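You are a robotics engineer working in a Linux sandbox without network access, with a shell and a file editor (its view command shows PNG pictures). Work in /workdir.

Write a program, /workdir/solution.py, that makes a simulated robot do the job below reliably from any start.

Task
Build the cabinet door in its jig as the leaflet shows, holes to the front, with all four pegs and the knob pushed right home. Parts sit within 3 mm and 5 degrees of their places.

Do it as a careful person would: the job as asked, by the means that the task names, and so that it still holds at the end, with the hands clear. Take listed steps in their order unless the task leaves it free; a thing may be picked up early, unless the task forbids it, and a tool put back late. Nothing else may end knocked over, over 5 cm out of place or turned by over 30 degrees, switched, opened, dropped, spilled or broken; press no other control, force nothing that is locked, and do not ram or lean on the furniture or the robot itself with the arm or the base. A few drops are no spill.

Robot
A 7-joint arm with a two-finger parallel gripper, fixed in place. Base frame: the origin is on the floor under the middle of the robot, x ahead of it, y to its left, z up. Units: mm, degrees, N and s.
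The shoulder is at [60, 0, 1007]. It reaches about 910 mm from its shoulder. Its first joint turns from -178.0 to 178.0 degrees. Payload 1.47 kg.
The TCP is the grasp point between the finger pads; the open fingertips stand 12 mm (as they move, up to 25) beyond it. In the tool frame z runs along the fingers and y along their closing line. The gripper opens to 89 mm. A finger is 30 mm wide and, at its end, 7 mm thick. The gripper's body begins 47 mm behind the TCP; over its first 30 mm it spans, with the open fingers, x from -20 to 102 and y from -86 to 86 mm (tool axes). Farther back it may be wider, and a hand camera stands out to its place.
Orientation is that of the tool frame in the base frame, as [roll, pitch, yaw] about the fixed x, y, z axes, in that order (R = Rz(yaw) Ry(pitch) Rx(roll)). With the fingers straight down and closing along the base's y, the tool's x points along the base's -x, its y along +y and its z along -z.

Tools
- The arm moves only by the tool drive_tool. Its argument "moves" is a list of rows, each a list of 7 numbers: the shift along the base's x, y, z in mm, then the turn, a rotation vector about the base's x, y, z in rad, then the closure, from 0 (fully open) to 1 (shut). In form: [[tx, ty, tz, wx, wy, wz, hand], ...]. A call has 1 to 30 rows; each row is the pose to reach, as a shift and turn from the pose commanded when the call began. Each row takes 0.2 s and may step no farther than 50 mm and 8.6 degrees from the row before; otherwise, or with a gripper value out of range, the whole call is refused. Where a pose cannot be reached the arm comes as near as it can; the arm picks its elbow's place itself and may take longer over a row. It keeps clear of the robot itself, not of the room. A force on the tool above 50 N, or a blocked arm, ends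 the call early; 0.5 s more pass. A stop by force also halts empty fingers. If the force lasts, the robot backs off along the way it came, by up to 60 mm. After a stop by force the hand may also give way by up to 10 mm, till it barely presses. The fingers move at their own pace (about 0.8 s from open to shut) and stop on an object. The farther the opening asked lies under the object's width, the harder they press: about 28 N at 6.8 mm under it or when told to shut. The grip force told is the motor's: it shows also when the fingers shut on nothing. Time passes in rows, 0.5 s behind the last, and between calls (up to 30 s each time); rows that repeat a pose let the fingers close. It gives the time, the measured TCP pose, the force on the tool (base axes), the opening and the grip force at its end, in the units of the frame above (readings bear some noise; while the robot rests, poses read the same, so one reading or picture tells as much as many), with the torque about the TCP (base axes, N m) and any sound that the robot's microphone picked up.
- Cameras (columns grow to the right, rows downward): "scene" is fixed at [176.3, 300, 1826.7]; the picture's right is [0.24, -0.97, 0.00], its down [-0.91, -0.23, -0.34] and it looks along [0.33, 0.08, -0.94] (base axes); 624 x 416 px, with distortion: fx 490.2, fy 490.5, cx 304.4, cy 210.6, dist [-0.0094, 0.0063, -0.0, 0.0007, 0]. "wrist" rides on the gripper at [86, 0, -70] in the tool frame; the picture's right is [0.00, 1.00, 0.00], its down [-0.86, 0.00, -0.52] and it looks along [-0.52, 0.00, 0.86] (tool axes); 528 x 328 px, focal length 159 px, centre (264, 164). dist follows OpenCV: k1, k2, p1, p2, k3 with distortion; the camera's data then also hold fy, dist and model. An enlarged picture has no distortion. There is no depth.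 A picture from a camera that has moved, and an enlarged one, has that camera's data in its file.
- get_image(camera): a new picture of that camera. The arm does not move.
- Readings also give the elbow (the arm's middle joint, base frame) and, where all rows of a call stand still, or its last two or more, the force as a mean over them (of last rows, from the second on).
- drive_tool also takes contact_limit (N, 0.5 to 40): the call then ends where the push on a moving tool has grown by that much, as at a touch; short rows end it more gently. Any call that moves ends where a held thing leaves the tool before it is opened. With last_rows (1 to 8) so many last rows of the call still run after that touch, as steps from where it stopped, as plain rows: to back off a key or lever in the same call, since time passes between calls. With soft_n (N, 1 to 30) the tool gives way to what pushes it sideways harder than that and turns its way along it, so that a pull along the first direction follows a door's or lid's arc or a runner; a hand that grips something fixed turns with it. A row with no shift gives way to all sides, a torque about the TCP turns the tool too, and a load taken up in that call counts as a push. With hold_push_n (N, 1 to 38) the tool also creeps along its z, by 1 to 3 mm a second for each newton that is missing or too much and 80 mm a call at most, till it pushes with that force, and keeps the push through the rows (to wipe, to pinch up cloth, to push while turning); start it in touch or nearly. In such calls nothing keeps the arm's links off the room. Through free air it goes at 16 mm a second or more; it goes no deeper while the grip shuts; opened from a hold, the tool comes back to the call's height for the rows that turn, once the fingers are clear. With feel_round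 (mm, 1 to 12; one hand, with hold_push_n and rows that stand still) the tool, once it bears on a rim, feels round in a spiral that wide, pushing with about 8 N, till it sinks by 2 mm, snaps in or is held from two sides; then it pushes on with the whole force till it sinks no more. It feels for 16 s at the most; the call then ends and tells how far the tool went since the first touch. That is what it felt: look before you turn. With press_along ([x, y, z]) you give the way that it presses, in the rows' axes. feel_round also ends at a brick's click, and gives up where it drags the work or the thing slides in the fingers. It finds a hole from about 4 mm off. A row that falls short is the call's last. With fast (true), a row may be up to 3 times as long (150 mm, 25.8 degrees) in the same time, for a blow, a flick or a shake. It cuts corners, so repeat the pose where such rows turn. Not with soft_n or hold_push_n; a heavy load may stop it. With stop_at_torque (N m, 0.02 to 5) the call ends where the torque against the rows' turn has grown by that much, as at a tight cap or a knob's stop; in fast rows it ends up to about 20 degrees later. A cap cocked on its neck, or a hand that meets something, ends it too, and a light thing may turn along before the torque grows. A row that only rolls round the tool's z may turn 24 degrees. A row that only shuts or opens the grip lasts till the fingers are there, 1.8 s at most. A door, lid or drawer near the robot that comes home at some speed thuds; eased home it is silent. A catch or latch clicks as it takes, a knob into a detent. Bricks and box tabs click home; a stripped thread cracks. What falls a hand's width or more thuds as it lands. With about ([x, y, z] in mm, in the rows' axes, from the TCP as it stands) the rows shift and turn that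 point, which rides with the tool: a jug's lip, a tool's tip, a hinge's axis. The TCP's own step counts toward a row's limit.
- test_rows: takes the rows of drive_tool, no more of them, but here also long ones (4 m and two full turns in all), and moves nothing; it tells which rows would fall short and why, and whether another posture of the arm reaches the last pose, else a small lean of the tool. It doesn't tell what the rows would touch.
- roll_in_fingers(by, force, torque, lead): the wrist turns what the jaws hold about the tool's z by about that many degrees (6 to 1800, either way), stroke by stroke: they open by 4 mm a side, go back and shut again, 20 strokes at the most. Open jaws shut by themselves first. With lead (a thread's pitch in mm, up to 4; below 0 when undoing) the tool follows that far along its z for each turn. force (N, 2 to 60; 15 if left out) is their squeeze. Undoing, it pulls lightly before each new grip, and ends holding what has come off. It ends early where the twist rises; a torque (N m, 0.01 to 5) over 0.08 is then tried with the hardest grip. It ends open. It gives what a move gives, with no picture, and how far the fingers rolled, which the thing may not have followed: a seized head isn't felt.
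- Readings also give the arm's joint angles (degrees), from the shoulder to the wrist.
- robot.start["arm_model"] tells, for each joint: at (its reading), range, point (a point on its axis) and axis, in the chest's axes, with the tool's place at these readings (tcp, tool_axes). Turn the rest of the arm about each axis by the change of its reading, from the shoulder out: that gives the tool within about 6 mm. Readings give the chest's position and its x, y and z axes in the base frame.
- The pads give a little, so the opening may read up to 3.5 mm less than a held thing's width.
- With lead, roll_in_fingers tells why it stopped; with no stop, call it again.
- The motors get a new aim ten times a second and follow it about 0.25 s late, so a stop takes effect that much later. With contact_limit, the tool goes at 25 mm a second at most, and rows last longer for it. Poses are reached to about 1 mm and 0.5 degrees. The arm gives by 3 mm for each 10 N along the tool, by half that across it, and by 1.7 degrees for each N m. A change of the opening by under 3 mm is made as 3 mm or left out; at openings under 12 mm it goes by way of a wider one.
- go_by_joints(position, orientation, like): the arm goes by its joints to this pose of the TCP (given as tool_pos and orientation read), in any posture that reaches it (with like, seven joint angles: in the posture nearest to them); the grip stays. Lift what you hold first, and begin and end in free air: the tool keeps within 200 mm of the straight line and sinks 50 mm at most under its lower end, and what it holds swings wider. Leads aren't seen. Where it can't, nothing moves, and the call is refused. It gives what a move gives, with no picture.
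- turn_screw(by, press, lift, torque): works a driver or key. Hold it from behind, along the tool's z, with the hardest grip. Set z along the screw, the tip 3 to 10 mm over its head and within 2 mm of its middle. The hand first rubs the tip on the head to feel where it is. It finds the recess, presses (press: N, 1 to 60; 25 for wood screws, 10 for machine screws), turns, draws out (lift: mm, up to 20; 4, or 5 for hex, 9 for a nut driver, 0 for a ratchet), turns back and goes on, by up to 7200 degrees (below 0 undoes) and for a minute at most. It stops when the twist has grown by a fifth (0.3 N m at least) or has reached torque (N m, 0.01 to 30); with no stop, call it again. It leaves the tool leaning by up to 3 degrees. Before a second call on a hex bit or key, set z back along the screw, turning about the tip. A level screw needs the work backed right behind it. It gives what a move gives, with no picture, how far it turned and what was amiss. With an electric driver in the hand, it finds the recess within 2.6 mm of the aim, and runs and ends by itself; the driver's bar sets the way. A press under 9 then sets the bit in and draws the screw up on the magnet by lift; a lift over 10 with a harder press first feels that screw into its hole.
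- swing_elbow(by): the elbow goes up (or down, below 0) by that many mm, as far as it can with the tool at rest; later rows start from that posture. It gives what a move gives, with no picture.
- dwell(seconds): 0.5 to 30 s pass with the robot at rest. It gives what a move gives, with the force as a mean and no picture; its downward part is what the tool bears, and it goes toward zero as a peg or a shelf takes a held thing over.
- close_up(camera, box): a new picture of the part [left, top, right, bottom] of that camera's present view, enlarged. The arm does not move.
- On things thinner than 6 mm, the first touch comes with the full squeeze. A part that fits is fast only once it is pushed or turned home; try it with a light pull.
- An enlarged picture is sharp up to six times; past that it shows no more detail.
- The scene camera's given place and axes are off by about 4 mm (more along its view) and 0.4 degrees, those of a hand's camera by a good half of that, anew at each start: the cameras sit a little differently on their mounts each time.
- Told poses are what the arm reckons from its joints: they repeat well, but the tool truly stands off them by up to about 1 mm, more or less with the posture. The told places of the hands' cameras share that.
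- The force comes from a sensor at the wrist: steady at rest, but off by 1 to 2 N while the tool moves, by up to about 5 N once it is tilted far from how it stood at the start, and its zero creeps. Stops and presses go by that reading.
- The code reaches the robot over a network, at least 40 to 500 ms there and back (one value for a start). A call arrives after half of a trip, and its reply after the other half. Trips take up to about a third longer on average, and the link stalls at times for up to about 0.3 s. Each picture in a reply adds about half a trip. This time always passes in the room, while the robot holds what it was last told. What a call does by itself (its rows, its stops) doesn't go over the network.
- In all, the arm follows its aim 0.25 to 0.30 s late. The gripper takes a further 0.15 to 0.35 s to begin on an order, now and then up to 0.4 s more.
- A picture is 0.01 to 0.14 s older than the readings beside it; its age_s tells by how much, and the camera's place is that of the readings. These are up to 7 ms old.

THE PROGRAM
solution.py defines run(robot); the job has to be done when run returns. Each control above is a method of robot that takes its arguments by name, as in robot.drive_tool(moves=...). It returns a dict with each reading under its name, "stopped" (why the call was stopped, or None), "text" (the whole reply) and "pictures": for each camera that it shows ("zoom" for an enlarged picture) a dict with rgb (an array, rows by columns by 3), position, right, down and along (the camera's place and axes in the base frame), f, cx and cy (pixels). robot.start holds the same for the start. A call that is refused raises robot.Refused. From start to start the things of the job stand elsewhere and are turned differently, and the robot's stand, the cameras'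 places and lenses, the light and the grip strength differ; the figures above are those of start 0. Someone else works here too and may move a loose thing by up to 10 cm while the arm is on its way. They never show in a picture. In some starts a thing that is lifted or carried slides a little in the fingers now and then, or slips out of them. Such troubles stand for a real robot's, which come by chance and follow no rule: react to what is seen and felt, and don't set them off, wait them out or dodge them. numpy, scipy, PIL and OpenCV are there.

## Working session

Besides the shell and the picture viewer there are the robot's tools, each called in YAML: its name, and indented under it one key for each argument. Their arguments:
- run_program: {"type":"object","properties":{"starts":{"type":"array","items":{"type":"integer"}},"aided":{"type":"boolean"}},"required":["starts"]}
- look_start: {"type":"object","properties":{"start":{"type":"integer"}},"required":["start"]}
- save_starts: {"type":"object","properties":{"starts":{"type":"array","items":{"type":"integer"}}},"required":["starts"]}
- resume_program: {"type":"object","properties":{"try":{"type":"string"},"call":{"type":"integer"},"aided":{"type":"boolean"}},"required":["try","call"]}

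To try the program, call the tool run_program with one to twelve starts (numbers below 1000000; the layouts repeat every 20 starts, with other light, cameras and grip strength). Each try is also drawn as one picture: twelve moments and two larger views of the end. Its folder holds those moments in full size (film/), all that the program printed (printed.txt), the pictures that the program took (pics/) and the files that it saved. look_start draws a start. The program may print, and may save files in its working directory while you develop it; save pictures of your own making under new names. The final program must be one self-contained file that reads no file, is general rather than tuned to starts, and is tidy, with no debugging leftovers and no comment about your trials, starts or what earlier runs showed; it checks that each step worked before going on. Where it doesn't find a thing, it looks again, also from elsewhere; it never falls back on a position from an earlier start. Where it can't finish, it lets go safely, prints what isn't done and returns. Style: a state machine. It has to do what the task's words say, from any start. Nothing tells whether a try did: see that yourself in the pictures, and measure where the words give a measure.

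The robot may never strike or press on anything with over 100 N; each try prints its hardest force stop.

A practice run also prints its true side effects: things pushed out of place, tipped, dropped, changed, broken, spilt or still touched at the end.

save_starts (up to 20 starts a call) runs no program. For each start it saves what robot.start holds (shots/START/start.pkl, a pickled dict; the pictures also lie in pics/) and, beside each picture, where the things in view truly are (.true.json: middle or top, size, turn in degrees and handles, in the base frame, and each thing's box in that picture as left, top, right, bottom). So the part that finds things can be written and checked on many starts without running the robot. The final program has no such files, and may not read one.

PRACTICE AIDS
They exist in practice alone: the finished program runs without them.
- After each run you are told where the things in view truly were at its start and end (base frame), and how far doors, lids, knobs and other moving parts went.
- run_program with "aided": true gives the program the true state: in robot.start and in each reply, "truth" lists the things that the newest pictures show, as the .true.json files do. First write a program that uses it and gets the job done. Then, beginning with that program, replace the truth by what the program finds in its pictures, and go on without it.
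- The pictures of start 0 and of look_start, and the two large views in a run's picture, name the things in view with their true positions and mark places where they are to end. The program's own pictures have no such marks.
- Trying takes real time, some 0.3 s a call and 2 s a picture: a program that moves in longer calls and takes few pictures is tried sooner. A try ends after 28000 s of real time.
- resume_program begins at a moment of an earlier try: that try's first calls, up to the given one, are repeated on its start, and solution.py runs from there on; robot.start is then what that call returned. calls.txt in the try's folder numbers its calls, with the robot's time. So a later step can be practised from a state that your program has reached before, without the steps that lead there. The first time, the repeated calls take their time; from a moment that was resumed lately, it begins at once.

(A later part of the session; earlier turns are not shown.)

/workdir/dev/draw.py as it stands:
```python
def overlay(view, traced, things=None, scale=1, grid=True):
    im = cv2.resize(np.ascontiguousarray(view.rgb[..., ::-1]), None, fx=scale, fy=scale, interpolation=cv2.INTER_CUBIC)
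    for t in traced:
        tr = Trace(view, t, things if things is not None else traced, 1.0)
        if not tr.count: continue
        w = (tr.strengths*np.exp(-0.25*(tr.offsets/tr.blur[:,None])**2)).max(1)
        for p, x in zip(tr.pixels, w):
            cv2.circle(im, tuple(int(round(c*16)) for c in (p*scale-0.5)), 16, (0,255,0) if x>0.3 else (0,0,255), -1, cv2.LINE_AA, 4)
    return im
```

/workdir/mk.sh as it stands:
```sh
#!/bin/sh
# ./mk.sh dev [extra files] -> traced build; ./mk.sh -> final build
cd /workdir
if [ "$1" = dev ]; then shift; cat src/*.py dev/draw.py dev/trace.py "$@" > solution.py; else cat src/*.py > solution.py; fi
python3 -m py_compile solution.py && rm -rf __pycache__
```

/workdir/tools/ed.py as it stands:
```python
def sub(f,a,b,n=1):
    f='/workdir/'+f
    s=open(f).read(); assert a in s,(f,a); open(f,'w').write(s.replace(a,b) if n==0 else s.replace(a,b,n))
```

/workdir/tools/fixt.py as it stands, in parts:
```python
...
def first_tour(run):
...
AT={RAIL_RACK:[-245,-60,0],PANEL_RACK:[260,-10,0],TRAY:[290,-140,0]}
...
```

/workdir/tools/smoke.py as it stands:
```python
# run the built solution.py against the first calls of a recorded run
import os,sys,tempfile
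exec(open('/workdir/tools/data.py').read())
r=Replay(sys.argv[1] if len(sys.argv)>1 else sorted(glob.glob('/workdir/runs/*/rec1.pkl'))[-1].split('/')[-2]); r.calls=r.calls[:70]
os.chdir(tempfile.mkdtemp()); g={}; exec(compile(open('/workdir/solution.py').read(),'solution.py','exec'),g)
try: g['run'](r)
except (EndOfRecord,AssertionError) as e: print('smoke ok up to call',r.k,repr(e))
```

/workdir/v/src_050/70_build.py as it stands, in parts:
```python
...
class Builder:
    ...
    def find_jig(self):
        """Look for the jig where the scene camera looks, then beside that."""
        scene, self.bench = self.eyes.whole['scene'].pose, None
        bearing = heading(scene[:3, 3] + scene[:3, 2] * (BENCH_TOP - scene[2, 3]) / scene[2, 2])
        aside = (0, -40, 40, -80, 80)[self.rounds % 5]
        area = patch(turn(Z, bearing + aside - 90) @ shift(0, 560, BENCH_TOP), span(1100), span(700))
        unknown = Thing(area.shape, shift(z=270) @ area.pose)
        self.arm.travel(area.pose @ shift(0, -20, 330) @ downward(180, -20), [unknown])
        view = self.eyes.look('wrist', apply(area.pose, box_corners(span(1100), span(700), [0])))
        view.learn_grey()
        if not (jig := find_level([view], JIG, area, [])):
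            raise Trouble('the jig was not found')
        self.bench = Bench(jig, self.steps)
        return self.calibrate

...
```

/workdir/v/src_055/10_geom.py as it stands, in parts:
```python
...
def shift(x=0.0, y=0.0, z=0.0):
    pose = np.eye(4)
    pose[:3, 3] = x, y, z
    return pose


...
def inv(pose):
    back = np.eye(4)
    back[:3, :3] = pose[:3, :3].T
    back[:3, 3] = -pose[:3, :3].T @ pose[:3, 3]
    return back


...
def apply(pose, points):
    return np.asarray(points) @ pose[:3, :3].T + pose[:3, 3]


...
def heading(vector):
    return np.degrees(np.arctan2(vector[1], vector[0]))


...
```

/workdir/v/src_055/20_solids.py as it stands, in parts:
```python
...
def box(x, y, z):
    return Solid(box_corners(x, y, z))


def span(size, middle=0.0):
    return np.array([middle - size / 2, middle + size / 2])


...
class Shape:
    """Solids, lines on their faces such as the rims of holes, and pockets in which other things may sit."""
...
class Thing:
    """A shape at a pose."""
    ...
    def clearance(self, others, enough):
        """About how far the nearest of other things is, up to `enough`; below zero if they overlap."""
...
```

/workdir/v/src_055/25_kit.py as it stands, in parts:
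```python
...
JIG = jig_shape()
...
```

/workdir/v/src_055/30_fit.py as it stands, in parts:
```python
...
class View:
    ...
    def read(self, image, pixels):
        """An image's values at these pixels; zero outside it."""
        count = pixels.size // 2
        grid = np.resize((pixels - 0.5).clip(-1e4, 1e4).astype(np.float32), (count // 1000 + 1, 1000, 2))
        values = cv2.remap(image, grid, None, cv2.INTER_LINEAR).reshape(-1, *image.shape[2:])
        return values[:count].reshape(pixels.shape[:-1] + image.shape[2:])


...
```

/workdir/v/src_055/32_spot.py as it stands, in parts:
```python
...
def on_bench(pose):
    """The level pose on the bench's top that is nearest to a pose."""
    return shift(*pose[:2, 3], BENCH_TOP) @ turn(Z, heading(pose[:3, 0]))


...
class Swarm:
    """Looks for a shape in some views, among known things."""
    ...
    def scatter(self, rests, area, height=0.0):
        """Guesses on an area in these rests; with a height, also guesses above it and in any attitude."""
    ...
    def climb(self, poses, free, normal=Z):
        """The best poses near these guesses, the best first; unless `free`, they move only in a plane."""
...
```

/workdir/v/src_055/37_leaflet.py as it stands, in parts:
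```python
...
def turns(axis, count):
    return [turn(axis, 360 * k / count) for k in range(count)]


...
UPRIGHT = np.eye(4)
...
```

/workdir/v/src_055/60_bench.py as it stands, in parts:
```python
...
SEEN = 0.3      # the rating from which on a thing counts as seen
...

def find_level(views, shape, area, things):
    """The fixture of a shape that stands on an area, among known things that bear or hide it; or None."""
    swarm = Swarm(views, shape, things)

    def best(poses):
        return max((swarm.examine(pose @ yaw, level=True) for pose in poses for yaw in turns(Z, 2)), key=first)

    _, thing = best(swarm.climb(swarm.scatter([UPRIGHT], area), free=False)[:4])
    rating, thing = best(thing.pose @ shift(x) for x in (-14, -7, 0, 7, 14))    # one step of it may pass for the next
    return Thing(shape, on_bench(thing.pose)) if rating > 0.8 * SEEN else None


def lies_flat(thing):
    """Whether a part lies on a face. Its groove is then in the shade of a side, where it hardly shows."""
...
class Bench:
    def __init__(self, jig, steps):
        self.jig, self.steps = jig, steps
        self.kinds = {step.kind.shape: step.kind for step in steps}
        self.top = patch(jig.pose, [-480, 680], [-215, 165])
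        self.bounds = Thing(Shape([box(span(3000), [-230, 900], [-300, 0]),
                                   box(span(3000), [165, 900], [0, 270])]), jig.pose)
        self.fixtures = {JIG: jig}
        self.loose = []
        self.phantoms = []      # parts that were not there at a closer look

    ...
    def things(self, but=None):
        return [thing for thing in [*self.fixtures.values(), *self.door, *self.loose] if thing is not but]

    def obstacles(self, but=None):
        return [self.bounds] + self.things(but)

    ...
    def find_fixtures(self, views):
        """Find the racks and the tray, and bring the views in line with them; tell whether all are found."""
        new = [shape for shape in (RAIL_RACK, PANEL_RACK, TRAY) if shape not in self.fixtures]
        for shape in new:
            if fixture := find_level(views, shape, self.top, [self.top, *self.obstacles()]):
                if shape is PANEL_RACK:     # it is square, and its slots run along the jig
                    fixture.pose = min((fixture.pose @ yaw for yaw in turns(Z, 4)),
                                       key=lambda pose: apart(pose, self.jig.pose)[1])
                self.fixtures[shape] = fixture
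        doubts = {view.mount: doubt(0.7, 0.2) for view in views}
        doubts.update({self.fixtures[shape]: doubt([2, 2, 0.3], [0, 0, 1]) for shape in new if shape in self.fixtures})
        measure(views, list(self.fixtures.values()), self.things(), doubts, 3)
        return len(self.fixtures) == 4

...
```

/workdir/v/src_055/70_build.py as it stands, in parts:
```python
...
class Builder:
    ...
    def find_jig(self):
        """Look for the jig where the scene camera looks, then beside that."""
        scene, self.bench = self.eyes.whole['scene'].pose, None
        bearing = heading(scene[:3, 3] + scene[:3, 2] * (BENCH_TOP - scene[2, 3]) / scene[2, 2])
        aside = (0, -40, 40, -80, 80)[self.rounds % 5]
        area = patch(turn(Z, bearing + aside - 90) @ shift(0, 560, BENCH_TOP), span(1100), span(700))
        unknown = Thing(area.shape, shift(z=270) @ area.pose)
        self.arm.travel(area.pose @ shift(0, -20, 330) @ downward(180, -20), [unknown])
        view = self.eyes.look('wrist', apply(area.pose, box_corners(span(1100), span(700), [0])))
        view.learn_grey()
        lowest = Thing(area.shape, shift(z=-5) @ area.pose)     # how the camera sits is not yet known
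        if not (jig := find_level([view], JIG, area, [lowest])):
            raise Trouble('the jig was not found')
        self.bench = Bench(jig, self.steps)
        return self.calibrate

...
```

```bash
cd /workdir && export OMP_NUM_THREADS=1; cat > /tmp/fy.py <<'E'
import sys; R_=sys.argv[1:]; __name__='x'
exec(open('/workdir/tools/fixt.py').read())
ex=Swarm.examine
def examine(self,pose,level,**k):
    r,t=ex(self,pose,level,**k); LOG.append((self.shape,r,t,pose)); return r,t
Swarm.examine=examine
LOG=[]; b,views=first_tour(R_[0]); s=globals()[R_[1]]; J=b.jig.pose
find_level(views,s,b.top,[b.top,*b.obstacles()])
sw=Swarm(views,s,[b.top,*b.obstacles()]); sw.examine(J@shift(*AT[s]),True)
for sh,r,t,p in LOG: print('%.2f'%r,(apply(inv(J),p[:3,3])-AT[s]).round(),round(heading((inv(J)@p)[:3,0])),'->',(apply(inv(J),t.place)-AT[s]).round(1),'%.1f'%t.clearance(sw.things,0))
E
python3 /tmp/fy.py 058_start100 RAIL_RACK; grep "stock" runs/056_start429/log.txt | head -2; grep -n "RAIL_RACK\|^JIG\|^TRAY\|^PANEL_RACK" -A2 src/25_kit.py
```

```text
0.44 [-1.  1.  0.] 180 -> [-1.4  0.7 -1.8] -2.7
0.44 [-1.  1.  0.] 0 -> [-1.4  0.7 -1.8] -2.7
0.24 [-1. 43.  0.] 180 -> [-1.5 39.6 -2. ] -2.4
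0.23 [-1. 43.  0.] 0 -> [-1.5 39.6 -2. ] -2.4
0.20 [ -1. -53.   0.] 0 -> [ -1.6 -53.5  -1.9] -2.8
0.18 [ -1. -53.   0.] 180 -> [ -1.6 -53.5  -1.9] -2.8
0.12 [ -1. 102.   0.] -180 -> [ -1.1 102.4  -1.6] -2.8
0.12 [ -1. 102.   0.] 0 -> [ -1.1 102.4  -1.6] -2.8
0.08 [13.  1. -2.] -180 -> [16.2  0.7 -0.7] -1.8
0.08 [13.  1. -2.] 0 -> [16.2  0.7 -0.7] -1.8
0.09 [ 6.  1. -2.] -180 -> [ 6.2  0.8 -0.3] -1.0
0.09 [ 6.  1. -2.] 0 -> [ 6.2  0.8 -0.3] -1.0
0.00 [-1.  1. -2.] -180 -> [-1.6  0.5 -2.1] -3.3
0.00 [-1.  1. -2.] 0 -> [-1.6  0.5 -2.1] -3.3
0.11 [-8.  1. -2.] -180 -> [-8.   0.7 -0.9] -2.0
0.11 [-8.  1. -2.] 0 -> [-8.   0.7 -0.9] -2.0
0.10 [-15.   1.  -2.] -180 -> [-18.2   0.8  -0.3] -0.9
0.10 [-15.   1.  -2.] 0 -> [-18.2   0.8  -0.3] -0.9
0.44 [-0.  0.  0.] 0 -> [-1.4  0.7 -1.8] -2.7
  M001 stock 12 mounts [array([ 0. , -1.6,  3. , -0.1,  0.3, -0.3]), array([-2.9, -0.7, -1.6,  0.1, -0.1, -0.1])] 
53:JIG = jig_shape()
54:RAIL_RACK = Shape([box(span(80), span(220), [0, 34])], [], PLYWOOD,
55-                  [box(span(29), span(8, y), [5, 40]) for y in (-80, 0, 80)])
56:PANEL_RACK = Shape([box(span(120), span(120), [0, 26])], [], PLYWOOD,
57-                   [box(span(99), span(8, y), [5, 40]) for y in (-35, 35)])
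58:TRAY = Shape([box(span(210), span(40), [0, 8]), box([-105, 45], span(16), [8, 22]), box([60, 105], span(40), [8, 24])],
59-             [loop(ring(5, 24, 12)[:, [0, 2, 1]] + 82.5 * X)], PLYWOOD, [box(span(10, 82.5), span(10), [10, 30])])
60-HINGE_STILE = stile_shape(1)
```

```bash
cd /workdir && export OMP_NUM_THREADS=1; python3 - <<'E'
exec(open('tools/ed.py').read())
sub('src/60_bench.py','''def find_level(views, shape, area, things):
    """The fixture of a shape that stands on an area, among known things that bear or hide it; or None."""
    swarm = Swarm(views, shape, things)

    def best(poses):
        return max((swarm.examine(pose @ yaw, level=True) for pose in poses for yaw in turns(Z, 2)), key=first)

    _, thing = best(swarm.climb(swarm.scatter([UPRIGHT], area), free=False)[:4])
    rating, thing = best(thing.pose @ shift(x) for x in (-14, -7, 0, 7, 14))    # one step of it may pass for the next
    return Thing(shape, on_bench(thing.pose)) if rating > 0.8 * SEEN else None
''','''def find_level(views, shape, area, things):
    """The fixture of a shape that stands on an area, among known things; or None."""
    floor = Thing(area.shape, shift(z=-5) @ area.pose)      # in views that are still a little off, it may seem sunk
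    swarm = Swarm(views, shape, [floor, *things])

    def best(poses):
        rating, thing = max((swarm.examine(pose @ yaw, True) for pose in poses for yaw in turns(Z, 2)), key=first)
        return rating, on_bench(thing.pose)

    _, pose = best(swarm.climb(swarm.scatter([UPRIGHT], area), free=False)[:4])
    rating, pose = best([pose @ shift(x) for x in (-14, -7, 0, 7, 14)])     # one step of it may pass for the next
    return Thing(shape, pose) if rating > 0.8 * SEEN else None
''')
sub('src/60_bench.py','''        self.bounds = Thing(Shape([box(span(3000), [-230, 900], [-300, 0]),
                                   box(span(3000), [165, 900], [0, 270])]), jig.pose)
''','''        behind = box(span(3000), [165, 900], [0, 270])      # where the leaflet and the wall stand
        self.behind = Thing(Shape([behind]), jig.pose)
        self.bounds = Thing(Shape([box(span(3000), [-230, 900], [-300, 0]), behind]), jig.pose)
''')
sub('src/60_bench.py','''find_level(views, shape, self.top, [self.top, *self.obstacles()])''','''find_level(views, shape, self.top, [self.behind, *self.things()])''')
sub('src/70_build.py','''        lowest = Thing(area.shape, shift(z=-5) @ area.pose)     # how the camera sits is not yet known
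        if not (jig := find_level([view], JIG, area, [lowest])):''','''        if not (jig := find_level([view], JIG, area, [])):''')
E
cat tools/jigs.py | head -30; L=$(ls data/first_* | sed 's/.*first_//; s/.pkl//'); echo $L | wc -w; (echo $L | xargs -n 60 -P2 timeout 560 python3 tools/fixt.py > /tmp/fx.out 2>&1); grep -c ok /tmp/fx.out; grep -v ok /tmp/fx.out
```

```text
# jigs.py RUN.. : the first look for the jig, replayed; prints misses and wrong finds
import sys
args=sys.argv[1:]; __name__='x'
exec(open('/workdir/tools/fake.py').read())
import os
class R:
    class Refused(Exception): pass
for run in args:
    s=int(run.split('start')[1]); J,_=layout(s%20)
    f=sorted(glob.glob(f'/workdir/runs/{run}/pics/*_zoom.json'))[0]; p=json.load(open(f)); p['rgb']=cv2.imread(f[:-4]+'png')[...,::-1].copy()
    sc=json.load(open(f'/workdir/runs/{run}/pics/000_scene.json'))
    r=Fake(s%20); r.start['pictures']['scene'].update({k:sc[k] for k in ('position','right','down','along')})
    out=[]
    for seed in range(int(os.environ.get('N',1))):
        CHANCE=np.random.default_rng(seed)
        b=Builder(r); b.arm.travel=lambda *a:None
        told=frame(p['right'],p['down'],p['along'],p['position'])
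        b.eyes.look=lambda *a:View(p,b.eyes.mounts['wrist'],hand_at(told@inv(b.eyes.on_hand),88.8))
        rs=[]; ex=Swarm.examine
        def examine(self,*a,**k):
            x=ex(self,*a,**k); rs.append(x[0]); return x
        Swarm.examine=examine
        try:
            b.find_jig(); d,a=apart(b.bench.jig.pose,J); out.append('%s %.2f %.0f %.0f'%('ok' if d<10 and a<3 else 'WRONG',max(rs[-10:]),d,a))
        except Trouble: out.append('MISS %.2f'%max(rs[-10:]))
        Swarm.examine=ex
    print(run,' | '.join(out),flush=True)
109
88
```

```bash
cd /workdir && export OMP_NUM_THREADS=1; L=$(ls data/first_* | sed 's/.*first_//; s/.pkl//' | grep -v -F -f <(cut -d' ' -f1 /tmp/fx.out)); echo $L 058_start436 058_start117 058_start141 058_start427 058_start304 058_start431 058_start459 058_start462 056_start432 | xargs -n 15 -P2 timeout 560 python3 tools/fixt.py > /tmp/fx2.out 2>&1; grep -c ok /tmp/fx2.out; grep -v ok /tmp/fx2.out; grep 058_start100 /tmp/fx.out
```

```text
30
```

```bash
cd /workdir && export OMP_NUM_THREADS=1; L=$(ls -d runs/04* runs/05* | sed 's/runs.//'); echo $L | wc -w; echo $L | xargs -n 65 -P2 timeout 560 python3 tools/jigs.py > /tmp/j.out 2>&1; grep -c " ok" /tmp/j.out; grep -v " ok" /tmp/j.out | head; sort -k3 -n /tmp/j.out | head -3
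```

```text
120
120
045_start377 ok 0.35 2 0
046_start377 ok 0.35 2 0
044_start377 ok 0.37 2 0
```

```bash
cd /workdir; awk 'length>120' src/*.py; ./mk.sh dev && OMP_NUM_THREADS=1 timeout 550 python3 tools/smoke.py 058_start462 2>&1 | tail -2
```

```text
smoke ok up to call 70 EndOfRecord()
```

run_program:
  starts: [465,466,468,469,470,472,473,474,475]
  aided: true

```text
start 465: the program ran to its end; ended at 694 s after 428 calls; force stops 0; side effects: none; picture: runs/059_start465/film.png
truly, at the start (base frame, mm): hinge stile middle [355.0, 280.0, 762.0], turned -51.0 degrees; knob stile middle [304.0, 226.0, 762.0], turned -44.0 degrees; end rail middle [141.0, 417.0, 829.0], turned -45.0 degrees; middle rail middle [198.0, 474.0, 829.0], turned -45.0 degrees; end rail middle [254.0, 530.0, 829.0], turned 135.0 degrees; door panel middle [566.0, 127.0, 808.0], turned -45.0 degrees; door panel middle [615.0, 177.0, 808.0], turned -45.0 degrees; square peg middle [456.0, 103.0, 766.0], turned -45.0 degrees; square peg middle [489.0, 69.0, 766.0], turned -47.0 degrees; square peg middle [510.0, 46.0, 766.0], turned -46.0 degrees; square peg middle [549.0, 14.0, 766.0], turned -43.0 degrees; wooden knob middle [612.0, -81.0, 751.0], turned 140.0 degrees
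truly, at the end (base frame, mm): hinge stile middle [413.0, 343.0, 802.0], turned -45.0 degrees; knob stile middle [413.0, 344.0, 957.0], turned -45.0 degrees; end rail middle [323.0, 434.0, 880.0], turned -45.0 degrees; middle rail middle [413.0, 343.0, 880.0], turned -45.0 degrees; end rail middle [503.0, 253.0, 880.0], turned 135.0 degrees; door panel middle [367.0, 389.0, 879.0], turned -45.0 degrees; door panel middle [458.0, 298.0, 879.0], turned -45.0 degrees; square peg middle [315.0, 426.0, 950.0], turned -45.0 degrees; square peg middle [495.0, 246.0, 810.0], turned -45.0 degrees; square peg middle [315.0, 426.0, 810.0], turned -45.0 degrees; square peg middle [496.0, 246.0, 950.0], turned -45.0 degrees; wooden knob middle [450.0, 281.0, 961.0], turned -45.0 degrees
The door is built.

start 466: the program ran to its end; ended at 848 s after 486 calls; force stops 0; side effects: none; picture: runs/059_start466/film.png
truly, at the start (base frame, mm): hinge stile middle [328.0, 322.0, 762.0], turned -43.0 degrees; knob stile middle [258.0, 271.0, 762.0], turned -58.0 degrees; end rail middle [106.0, 453.0, 829.0], turned -45.0 degrees; middle rail middle [163.0, 509.0, 829.0], turned -45.0 degrees; end rail middle [219.0, 566.0, 829.0], turned 135.0 degrees; door panel middle [530.0, 163.0, 808.0], turned -45.0 degrees; door panel middle [580.0, 212.0, 808.0], turned -45.0 degrees; square peg middle [428.0, 136.0, 766.0], turned -53.0 degrees; square peg middle [452.0, 104.0, 766.0], turned -44.0 degrees; square peg middle [488.0, 75.0, 766.0], turned -44.0 degrees; square peg middle [506.0, 53.0, 766.0], turned -45.0 degrees; wooden knob middle [538.0, -22.0, 751.0], turned -176.0 degrees
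truly, at the end (base frame, mm): hinge stile middle [378.0, 378.0, 802.0], turned -45.0 degrees; knob stile middle [378.0, 378.0, 957.0], turned -45.0 degrees; end rail middle [288.0, 468.0, 880.0], turned -45.0 degrees; middle rail middle [379.0, 378.0, 880.0], turned -45.0 degrees; end rail middle [469.0, 288.0, 880.0], turned 135.0 degrees; door panel middle [333.0, 423.0, 879.0], turned -45.0 degrees; door panel middle [424.0, 333.0, 879.0], turned -45.0 degrees; square peg middle [280.0, 460.0, 950.0], turned -45.0 degrees; square peg middle [461.0, 281.0, 950.0], turned 135.0 degrees; square peg middle [461.0, 280.0, 810.0], turned -45.0 degrees; square peg middle [280.0, 461.0, 810.0], turned -45.0 degrees; wooden knob middle [415.0, 316.0, 961.0], turned 135.0 degrees
carry: the part has left the fingers
The door is built.

start 468: the program ran to its end; ended at 666 s after 418 calls; force stops 0; side effects: none; picture: runs/059_start468/film.png
truly, at the start (base frame, mm): hinge stile middle [380.0, 312.0, 762.0], turned -53.0 degrees; knob stile middle [320.0, 278.0, 762.0], turned -42.0 degrees; end rail middle [177.0, 453.0, 829.0], turned -45.0 degrees; middle rail middle [233.0, 509.0, 829.0], turned -45.0 degrees; end rail middle [290.0, 566.0, 829.0], turned 135.0 degrees; door panel middle [601.0, 163.0, 808.0], turned -45.0 degrees; door panel middle [650.0, 212.0, 808.0], turned -45.0 degrees; square peg middle [489.0, 145.0, 766.0], turned -46.0 degrees; square peg middle [508.0, 124.0, 766.0], turned -49.0 degrees; square peg middle [541.0, 91.0, 766.0], turned -41.0 degrees; square peg middle [576.0, 53.0, 766.0], turned -45.0 degrees; wooden knob middle [614.0, 16.0, 772.0], turned -45.0 degrees
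truly, at the end (base frame, mm): hinge stile middle [449.0, 378.0, 802.0], turned -45.0 degrees; knob stile middle [449.0, 379.0, 957.0], turned -45.0 degrees; end rail middle [359.0, 468.0, 880.0], turned -45.0 degrees; middle rail middle [449.0, 378.0, 880.0], turned -45.0 degrees; end rail middle [539.0, 288.0, 880.0], turned 135.0 degrees; door panel middle [403.0, 423.0, 879.0], turned -45.0 degrees; door panel middle [493.0, 334.0, 879.0], turned -45.0 degrees; square peg middle [532.0, 281.0, 950.0], turned -45.0 degrees; square peg middle [351.0, 461.0, 950.0], turned -45.0 degrees; square peg middle [531.0, 280.0, 810.0], turned -45.0 degrees; square peg middle [351.0, 461.0, 810.0], turned -45.0 degrees; wooden knob middle [485.0, 316.0, 961.0], turned -45.0 degrees
The door is built.

start 469: the program ran to its end; ended at 864 s after 529 calls; force stops 0; side effects: none; picture: runs/059_start469/film.png
truly, at the start (base frame, mm): hinge stile middle [388.0, 302.0, 762.0], turned -46.0 degrees; knob stile middle [394.0, 234.0, 762.0], turned -45.0 degrees; end rail middle [212.0, 417.0, 829.0], turned -45.0 degrees; middle rail middle [269.0, 474.0, 829.0], turned -45.0 degrees; end rail middle [325.0, 530.0, 829.0], turned 135.0 degrees; door panel middle [636.0, 127.0, 808.0], turned -45.0 degrees; door panel middle [686.0, 177.0, 808.0], turned -45.0 degrees; square peg middle [525.0, 110.0, 766.0], turned -67.0 degrees; square peg middle [559.0, 65.0, 766.0], turned -48.0 degrees; square peg middle [591.0, 39.0, 766.0], turned -41.0 degrees; square peg middle [612.0, 18.0, 766.0], turned -45.0 degrees; wooden knob middle [688.0, -80.0, 751.0], turned 138.0 degrees
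truly, at the end (base frame, mm): hinge stile middle [484.0, 343.0, 802.0], turned -45.0 degrees; knob stile middle [484.0, 343.0, 957.0], turned -45.0 degrees; end rail middle [394.0, 434.0, 880.0], turned -45.0 degrees; middle rail middle [484.0, 343.0, 880.0], turned -45.0 degrees; end rail middle [574.0, 253.0, 880.0], turned 135.0 degrees; door panel middle [439.0, 388.0, 879.0], turned -45.0 degrees; door panel middle [528.0, 298.0, 879.0], turned -45.0 degrees; square peg middle [567.0, 245.0, 810.0], turned -45.0 degrees; square peg middle [386.0, 426.0, 810.0], turned -45.0 degrees; square peg middle [386.0, 426.0, 950.0], turned -136.0 degrees; square peg middle [567.0, 246.0, 950.0], turned -45.0 degrees; wooden knob middle [521.0, 281.0, 961.0], turned 135.0 degrees
carry: the part has left the fingers
carry: the part has left the fingers
The door is built.

start 470: the program ran to its end; ended at 707 s after 413 calls; force stops 0; side effects: none; picture: runs/059_start470/film.png
truly, at the start (base frame, mm): hinge stile middle [519.0, 43.0, 762.0], turned -90.0 degrees; knob stile middle [422.0, 65.0, 762.0], turned -92.0 degrees; end rail middle [445.0, 295.0, 829.0], turned -90.0 degrees; middle rail middle [525.0, 295.0, 829.0], turned -90.0 degrees; end rail middle [605.0, 295.0, 829.0], turned 90.0 degrees; door panel middle [540.0, -210.0, 808.0], turned -90.0 degrees; door panel middle [610.0, -210.0, 808.0], turned -90.0 degrees; square peg middle [444.0, -139.0, 766.0], turned -90.0 degrees; square peg middle [447.0, -175.0, 766.0], turned -94.0 degrees; square peg middle [444.0, -211.0, 766.0], turned -99.0 degrees; square peg middle [441.0, -281.0, 766.0], turned -91.0 degrees; wooden knob middle [439.0, -394.0, 751.0],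 turned 8.0 degrees
truly, at the end (base frame, mm): hinge stile middle [585.0, 50.0, 802.0], turned -90.0 degrees; knob stile middle [585.0, 51.0, 957.0], turned -90.0 degrees; end rail middle [585.0, 178.0, 880.0], turned -90.0 degrees; middle rail middle [585.0, 50.0, 880.0], turned -90.0 degrees; end rail middle [585.0, -77.0, 880.0], turned 90.0 degrees; door panel middle [585.0, 115.0, 879.0], turned -90.0 degrees; door panel middle [584.0, -13.0, 879.0], turned -90.0 degrees; square peg middle [574.0, -78.0, 810.0], turned -90.0 degrees; square peg middle [574.0, 179.0, 950.0], turned -90.0 degrees; square peg middle [574.0, 178.0, 810.0], turned -90.0 degrees; square peg middle [574.0, -77.0, 950.0], turned -90.0 degrees; wooden knob middle [567.0, -19.0, 961.0], turned -90.0 degrees
The door is built.

start 472: the program ran to its end; ended at 760 s after 430 calls; force stops 0; side effects: none; picture: runs/059_start472/film.png
truly, at the start (base frame, mm): hinge stile middle [531.0, 331.0, 762.0], turned -41.0 degrees; knob stile middle [463.0, 247.0, 762.0], turned -48.0 degrees; end rail middle [318.0, 453.0, 829.0], turned -45.0 degrees; middle rail middle [375.0, 509.0, 829.0], turned -45.0 degrees; end rail middle [431.0, 566.0, 829.0], turned 135.0 degrees; door panel middle [742.0, 163.0, 808.0], turned -45.0 degrees; door panel middle [792.0, 212.0, 808.0], turned -45.0 degrees; square peg middle [630.0, 138.0, 766.0], turned -48.0 degrees; square peg middle [661.0, 110.0, 766.0], turned -45.0 degrees; square peg middle [692.0, 77.0, 766.0], turned -51.0 degrees; square peg middle [720.0, 53.0, 766.0], turned -44.0 degrees; wooden knob middle [818.0, -41.0, 751.0], turned 37.0 degrees
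truly, at the end (base frame, mm): hinge stile middle [590.0, 378.0, 802.0], turned -45.0 degrees; knob stile middle [590.0, 379.0, 957.0], turned -45.0 degrees; end rail middle [500.0, 469.0, 880.0], turned -45.0 degrees; middle rail middle [590.0, 379.0, 880.0], turned -45.0 degrees; end rail middle [680.0, 288.0, 880.0], turned 135.0 degrees; door panel middle [545.0, 423.0, 879.0], turned -45.0 degrees; door panel middle [635.0, 333.0, 879.0], turned -45.0 degrees; square peg middle [492.0, 461.0, 810.0], turned -44.0 degrees; square peg middle [673.0, 281.0, 810.0], turned -45.0 degrees; square peg middle [493.0, 461.0, 950.0], turned -44.0 degrees; square peg middle [673.0, 281.0, 950.0], turned -45.0 degrees; wooden knob middle [627.0, 316.0, 961.0], turned 138.0 degrees
The door is built.

start 473: the program ran to its end; ended at 706 s after 427 calls; force stops 0; side effects: none; picture: runs/059_start473/film.png
truly, at the start (base frame, mm): hinge stile middle [343.0, 344.0, 762.0], turned -43.0 degrees; knob stile middle [278.0, 289.0, 762.0], turned -50.0 degrees; end rail middle [141.0, 488.0, 829.0], turned -45.0 degrees; middle rail middle [198.0, 545.0, 829.0], turned -45.0 degrees; end rail middle [254.0, 601.0, 829.0], turned 135.0 degrees; door panel middle [566.0, 198.0, 808.0], turned -45.0 degrees; door panel middle [615.0, 248.0, 808.0], turned -45.0 degrees; square peg middle [451.0, 176.0, 766.0], turned -50.0 degrees; square peg middle [484.0, 145.0, 766.0], turned -45.0 degrees; square peg middle [507.0, 122.0, 766.0], turned -53.0 degrees; square peg middle [532.0, 103.0, 766.0], turned -47.0 degrees; wooden knob middle [612.0, -2.0, 751.0], turned -12.0 degrees
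truly, at the end (base frame, mm): hinge stile middle [413.0, 413.0, 802.0], turned -45.0 degrees; knob stile middle [413.0, 413.0, 957.0], turned -45.0 degrees; end rail middle [323.0, 504.0, 880.0], turned -45.0 degrees; middle rail middle [413.0, 413.0, 880.0], turned -45.0 degrees; end rail middle [504.0, 323.0, 880.0], turned 135.0 degrees; door panel middle [368.0, 459.0, 879.0], turned -45.0 degrees; door panel middle [459.0, 368.0, 879.0], turned -45.0 degrees; square peg middle [316.0, 496.0, 810.0], turned -44.0 degrees; square peg middle [315.0, 496.0, 950.0], turned -45.0 degrees; square peg middle [496.0, 315.0, 810.0], turned -45.0 degrees; square peg middle [497.0, 316.0, 950.0], turned -45.0 degrees; wooden knob middle [450.0, 351.0, 961.0], turned 135.0 degrees
find_jig: a pose is out of reach
find_jig: a pose is out of reach
find_jig: a pose is out of reach
find_jig: the jig was not found
find_jig: the jig was not found
The door is built.

start 474: the program ran to its end; ended at 1273 s after 653 calls; force stops 0; side effects: none; picture: runs/059_start474/film.png
truly, at the start (base frame, mm): hinge stile middle [522.0, 332.0, 762.0], turned -40.0 degrees; knob stile middle [491.0, 266.0, 762.0], turned -42.0 degrees; end rail middle [318.0, 453.0, 829.0], turned -45.0 degrees; middle rail middle [375.0, 509.0, 829.0], turned -45.0 degrees; end rail middle [431.0, 566.0, 829.0], turned 135.0 degrees; door panel middle [742.0, 163.0, 808.0], turned -45.0 degrees; door panel middle [792.0, 212.0, 808.0], turned -45.0 degrees; square peg middle [633.0, 138.0, 766.0], turned -45.0 degrees; square peg middle [649.0, 116.0, 766.0], turned -45.0 degrees; square peg middle [689.0, 81.0, 766.0], turned -45.0 degrees; square peg middle [708.0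, 61.0, 766.0], turned -45.0 degrees; wooden knob middle [788.0, -9.0, 751.0], turned 180.0 degrees
truly, at the end (base frame, mm): hinge stile middle [590.0, 378.0, 802.0], turned -45.0 degrees; knob stile middle [590.0, 378.0, 957.0], turned -45.0 degrees; end rail middle [500.0, 468.0, 880.0], turned -45.0 degrees; middle rail middle [591.0, 378.0, 880.0], turned -45.0 degrees; end rail middle [680.0, 288.0, 880.0], turned 135.0 degrees; door panel middle [545.0, 423.0, 879.0], turned -45.0 degrees; door panel middle [635.0, 333.0, 879.0], turned -45.0 degrees; square peg middle [673.0, 280.0, 810.0], turned -45.0 degrees; square peg middle [492.0, 461.0, 810.0], turned -45.0 degrees; square peg middle [493.0, 460.0, 950.0], turned -44.0 degrees; square peg middle [673.0, 280.0, 950.0], turned -45.0 degrees; wooden knob middle [627.0, 316.0, 961.0], turned -45.0 degrees
carry: the part has left the fingers
carry: the part has left the fingers
The door is built.

start 475: the program ran to its end; ended at 661 s after 423 calls; force stops 0; side effects: none; picture: runs/059_start475/film.png
truly, at the start (base frame, mm): hinge stile middle [394.0, 250.0, 762.0], turned -49.0 degrees; knob stile middle [322.0, 188.0, 762.0], turned -43.0 degrees; end rail middle [177.0, 382.0, 829.0], turned -45.0 degrees; middle rail middle [233.0, 438.0, 829.0], turned -45.0 degrees; end rail middle [290.0, 495.0, 829.0], turned 135.0 degrees; door panel middle [601.0, 92.0, 808.0], turned -45.0 degrees; door panel middle [651.0, 142.0, 808.0], turned -45.0 degrees; square peg middle [487.0, 76.0, 766.0], turned -53.0 degrees; square peg middle [511.0, 45.0, 766.0], turned -40.0 degrees; square peg middle [542.0, 16.0, 766.0], turned -40.0 degrees; square peg middle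 [576.0, -18.0, 766.0], turned -45.0 degrees; wooden knob middle [614.0, -55.0, 772.0], turned -45.0 degrees
truly, at the end (base frame, mm): hinge stile middle [449.0, 307.0, 802.0], turned -45.0 degrees; knob stile middle [449.0, 308.0, 957.0], turned -45.0 degrees; end rail middle [359.0, 398.0, 880.0], turned -45.0 degrees; middle rail middle [449.0, 308.0, 880.0], turned -45.0 degrees; end rail middle [539.0, 217.0, 880.0], turned 135.0 degrees; door panel middle [403.0, 353.0, 879.0], turned -45.0 degrees; door panel middle [493.0, 263.0, 879.0], turned -45.0 degrees; square peg middle [531.0, 211.0, 950.0], turned -45.0 degrees; square peg middle [350.0, 390.0, 809.0], turned -45.0 degrees; square peg middle [351.0, 391.0, 950.0], turned -45.0 degrees; square peg middle [531.0, 210.0, 810.0], turned -45.0 degrees; wooden knob middle [485.0, 246.0, 961.0], turned -45.0 degrees
The door is built.
```

```bash
cd /workdir && ls && wc -l src/*.py && head -60 runs/059_start473/log.txt
```

```text
data
dev
mk.sh
pics
runs
shots
solution.py
src
start0
tools
v
    83 src/10_geom.py
   151 src/20_solids.py
    81 src/25_kit.py
   215 src/30_fit.py
   170 src/32_spot.py
    51 src/35_hand.py
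   145 src/37_leaflet.py
    97 src/40_kin.py
   264 src/50_arm.py
   203 src/60_bench.py
   419 src/65_plan.py
   516 src/70_build.py
  2395 total
== find_jig  cpu 1 
   #1 t4 drive n16 [ 30.9 134.4  60.5] r109  -> [ 437.5   87.4 1144.3] F [ 0 -1  0] gap 89.0 sq0  
      TRUE door panel [566. 198. 808.] y-45 t90
      TRUE door panel [615. 248. 808.] y-45 t90
      TRUE end rail [141. 488. 829.] y-45 t90
      TRUE end rail [254. 601. 829.] y135 t90
      TRUE hinge stile [343. 344. 762.] y-43 t90
      TRUE knob stile [278. 289. 762.] y-50 t90
      TRUE middle rail [198. 545. 829.] y-45 t90
      TRUE square peg [451. 176. 766.] y-50 t90
      TRUE square peg [484. 145. 766.] y-45 t90
      TRUE square peg [507. 122. 766.] y-53 t90
      TRUE square peg [532. 103. 766.] y-47 t90
      TRUE wooden knob [612.  -2. 751.] y-12 t73
   #2 t7 drive n16 [-12.5 246.5 -74.4] r109  -> [ 452.4  228.6 1108.4] F [0 0 0] gap 89.0 sq0 out of reach, approached as far as the arm can: row 11 (row 11: the arm would meet the robot's body; short by 17.0 mm and 6.0 degrees) [-56 -50  54 115  51  83  -5]
!! TROUBLE a pose is out of reach
== recover  cpu 1 
== find_jig  cpu 1 
   #3 t8 drive n9 [  87.3 -246.1  -38.4] r11  -> [ 453.   222.9 1114.3] F [0 0 0] gap 89.0 sq0 out of reach, approached as far as the arm can: row 1 (row 1: the arm would meet the robot's body; short by 28.0 mm and 2.0 degrees) [-55 -50  53 115  51  84  -6]
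!! TROUBLE a pose is out of reach
== recover  cpu 1 
== find_jig  cpu 1 
   #4 t9 drive n13 [-342.1  305.6  -44.3] r80  -> [ 453.   223.  1114.3] F [-1  0  0] gap 89.0 sq0 out of reach, approached as far as the arm can: row 1 (row 1: the arm would meet the robot's body; short by 40.0 mm and 6.0 degrees) [-55 -50  53 115  51  84  -6]
!! TROUBLE a pose is out of reach
== recover  cpu 1 
== find_jig  cpu 1 
   #5 t13 drive n16 [ -50.8 -583.3  -44.3] r43  -> [ 402.  -361.2 1069.7] F [0 0 0] gap 89.0 sq0  
   #6 t14 swing  -> [ 401.7 -360.7 1069.8] F [0 0 0] gap 89.0 sq0  [-92 -16  40 119  17  54 -17]
!! TROUBLE the jig was not found
== recover  cpu 2 
== find_jig  cpu 2 
   #8 t20 drive n20 [ 56.9 712.9  15.2] r83  -> [ 458.6  352.  1084.8] F [0 0 0] gap 89.0 sq0  
      TRUE leaflet [793. 334. 873.] y-43 t0
   #9 t25 drive n20 [-713.5  123.8  -15. ] r77  -> [-254.   476.4 1070. ] F [0 1 0] gap 89.0 sq0  
   #10 t26 swing  -> [-254.5  476.2 1070. ] F [0 0 0] gap 89.0 sq0  [ 49  12  81 103 -19  56  18]
!! TROUBLE the jig was not found
== recover  cpu 3 
== find_jig  cpu 3 
   #12 t29 drive n2 [-0.  0. 25.] r0  -> [-255.2  476.2 1095. ] F [0 0 0] gap 89.0 sq0  
   #13 t33 drive n20 [ 679.3 -142.6   -0. ] r80  -> [ 424.6  333.5 1095. ] F [0 0 0] gap 89.0 sq0  
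   #14 t34 drive n2 [  0.   0. -25.] r0  -> [ 424.3  333.7 1070. ] F [0 0 0] gap 89.0 sq0  
== calibrate  cpu 4 
   #16 t38 drive n5 [  54.3   -4.9 -160. ] r8  -> [119.6 -50.1 170.1] F [0 0 0] gap 89.0 sq0  
      TRUE door panel [260.5  29.9  68. ] y0 t90
      TRUE door panel [261.5 -40.1  68. ] y0 t90
      TRUE end rail [-243.6 -137.8   89. ] y0 t90
      TRUE end rail [-244.3   22.    89. ] y-180 t90
      TRUE hinge stile [  0.9 -95.7  22. ] y2 t90
      TRUE knob stile [  -5.8 -180.6   22. ] y-5 t90
      TRUE leaflet [324.7 216.9 133. ] y2 t0
      TRUE middle rail [-244.   -57.2   89. ] y0 t90
      TRUE square peg [ 196.2 -137.3   26. ] y-5 t90
      TRUE square peg [ 241.4 -135.6   26. ] y0 t90
      TRUE square peg [ 274.  -135.5   26. ] y-8 t90
      TRUE square peg [ 305.1 -131.1   26. ] y-2 t90
      TRUE wooden knob [ 436.  -148.2   11. ] y33 t73
   #19 t40 drive n5 [-119.9   30.   -20. ] r25  -> [  0.  -19.4 150.1] F [0 0 0] gap 89.0 sq0  
   #22 t44 drive n13 [-60.   19.8  20. ] r90  -> [-59.9  -0.4 169.7] F [0 0 0] gap 89.0 sq0  
   #23 t45 swing  -> [-60.1  -0.5 169.7] F [0 0 0] gap 89.0 sq0  [ 26  21  34 103 -14  60 -69]
== look_around hinge stile cpu 4 
```

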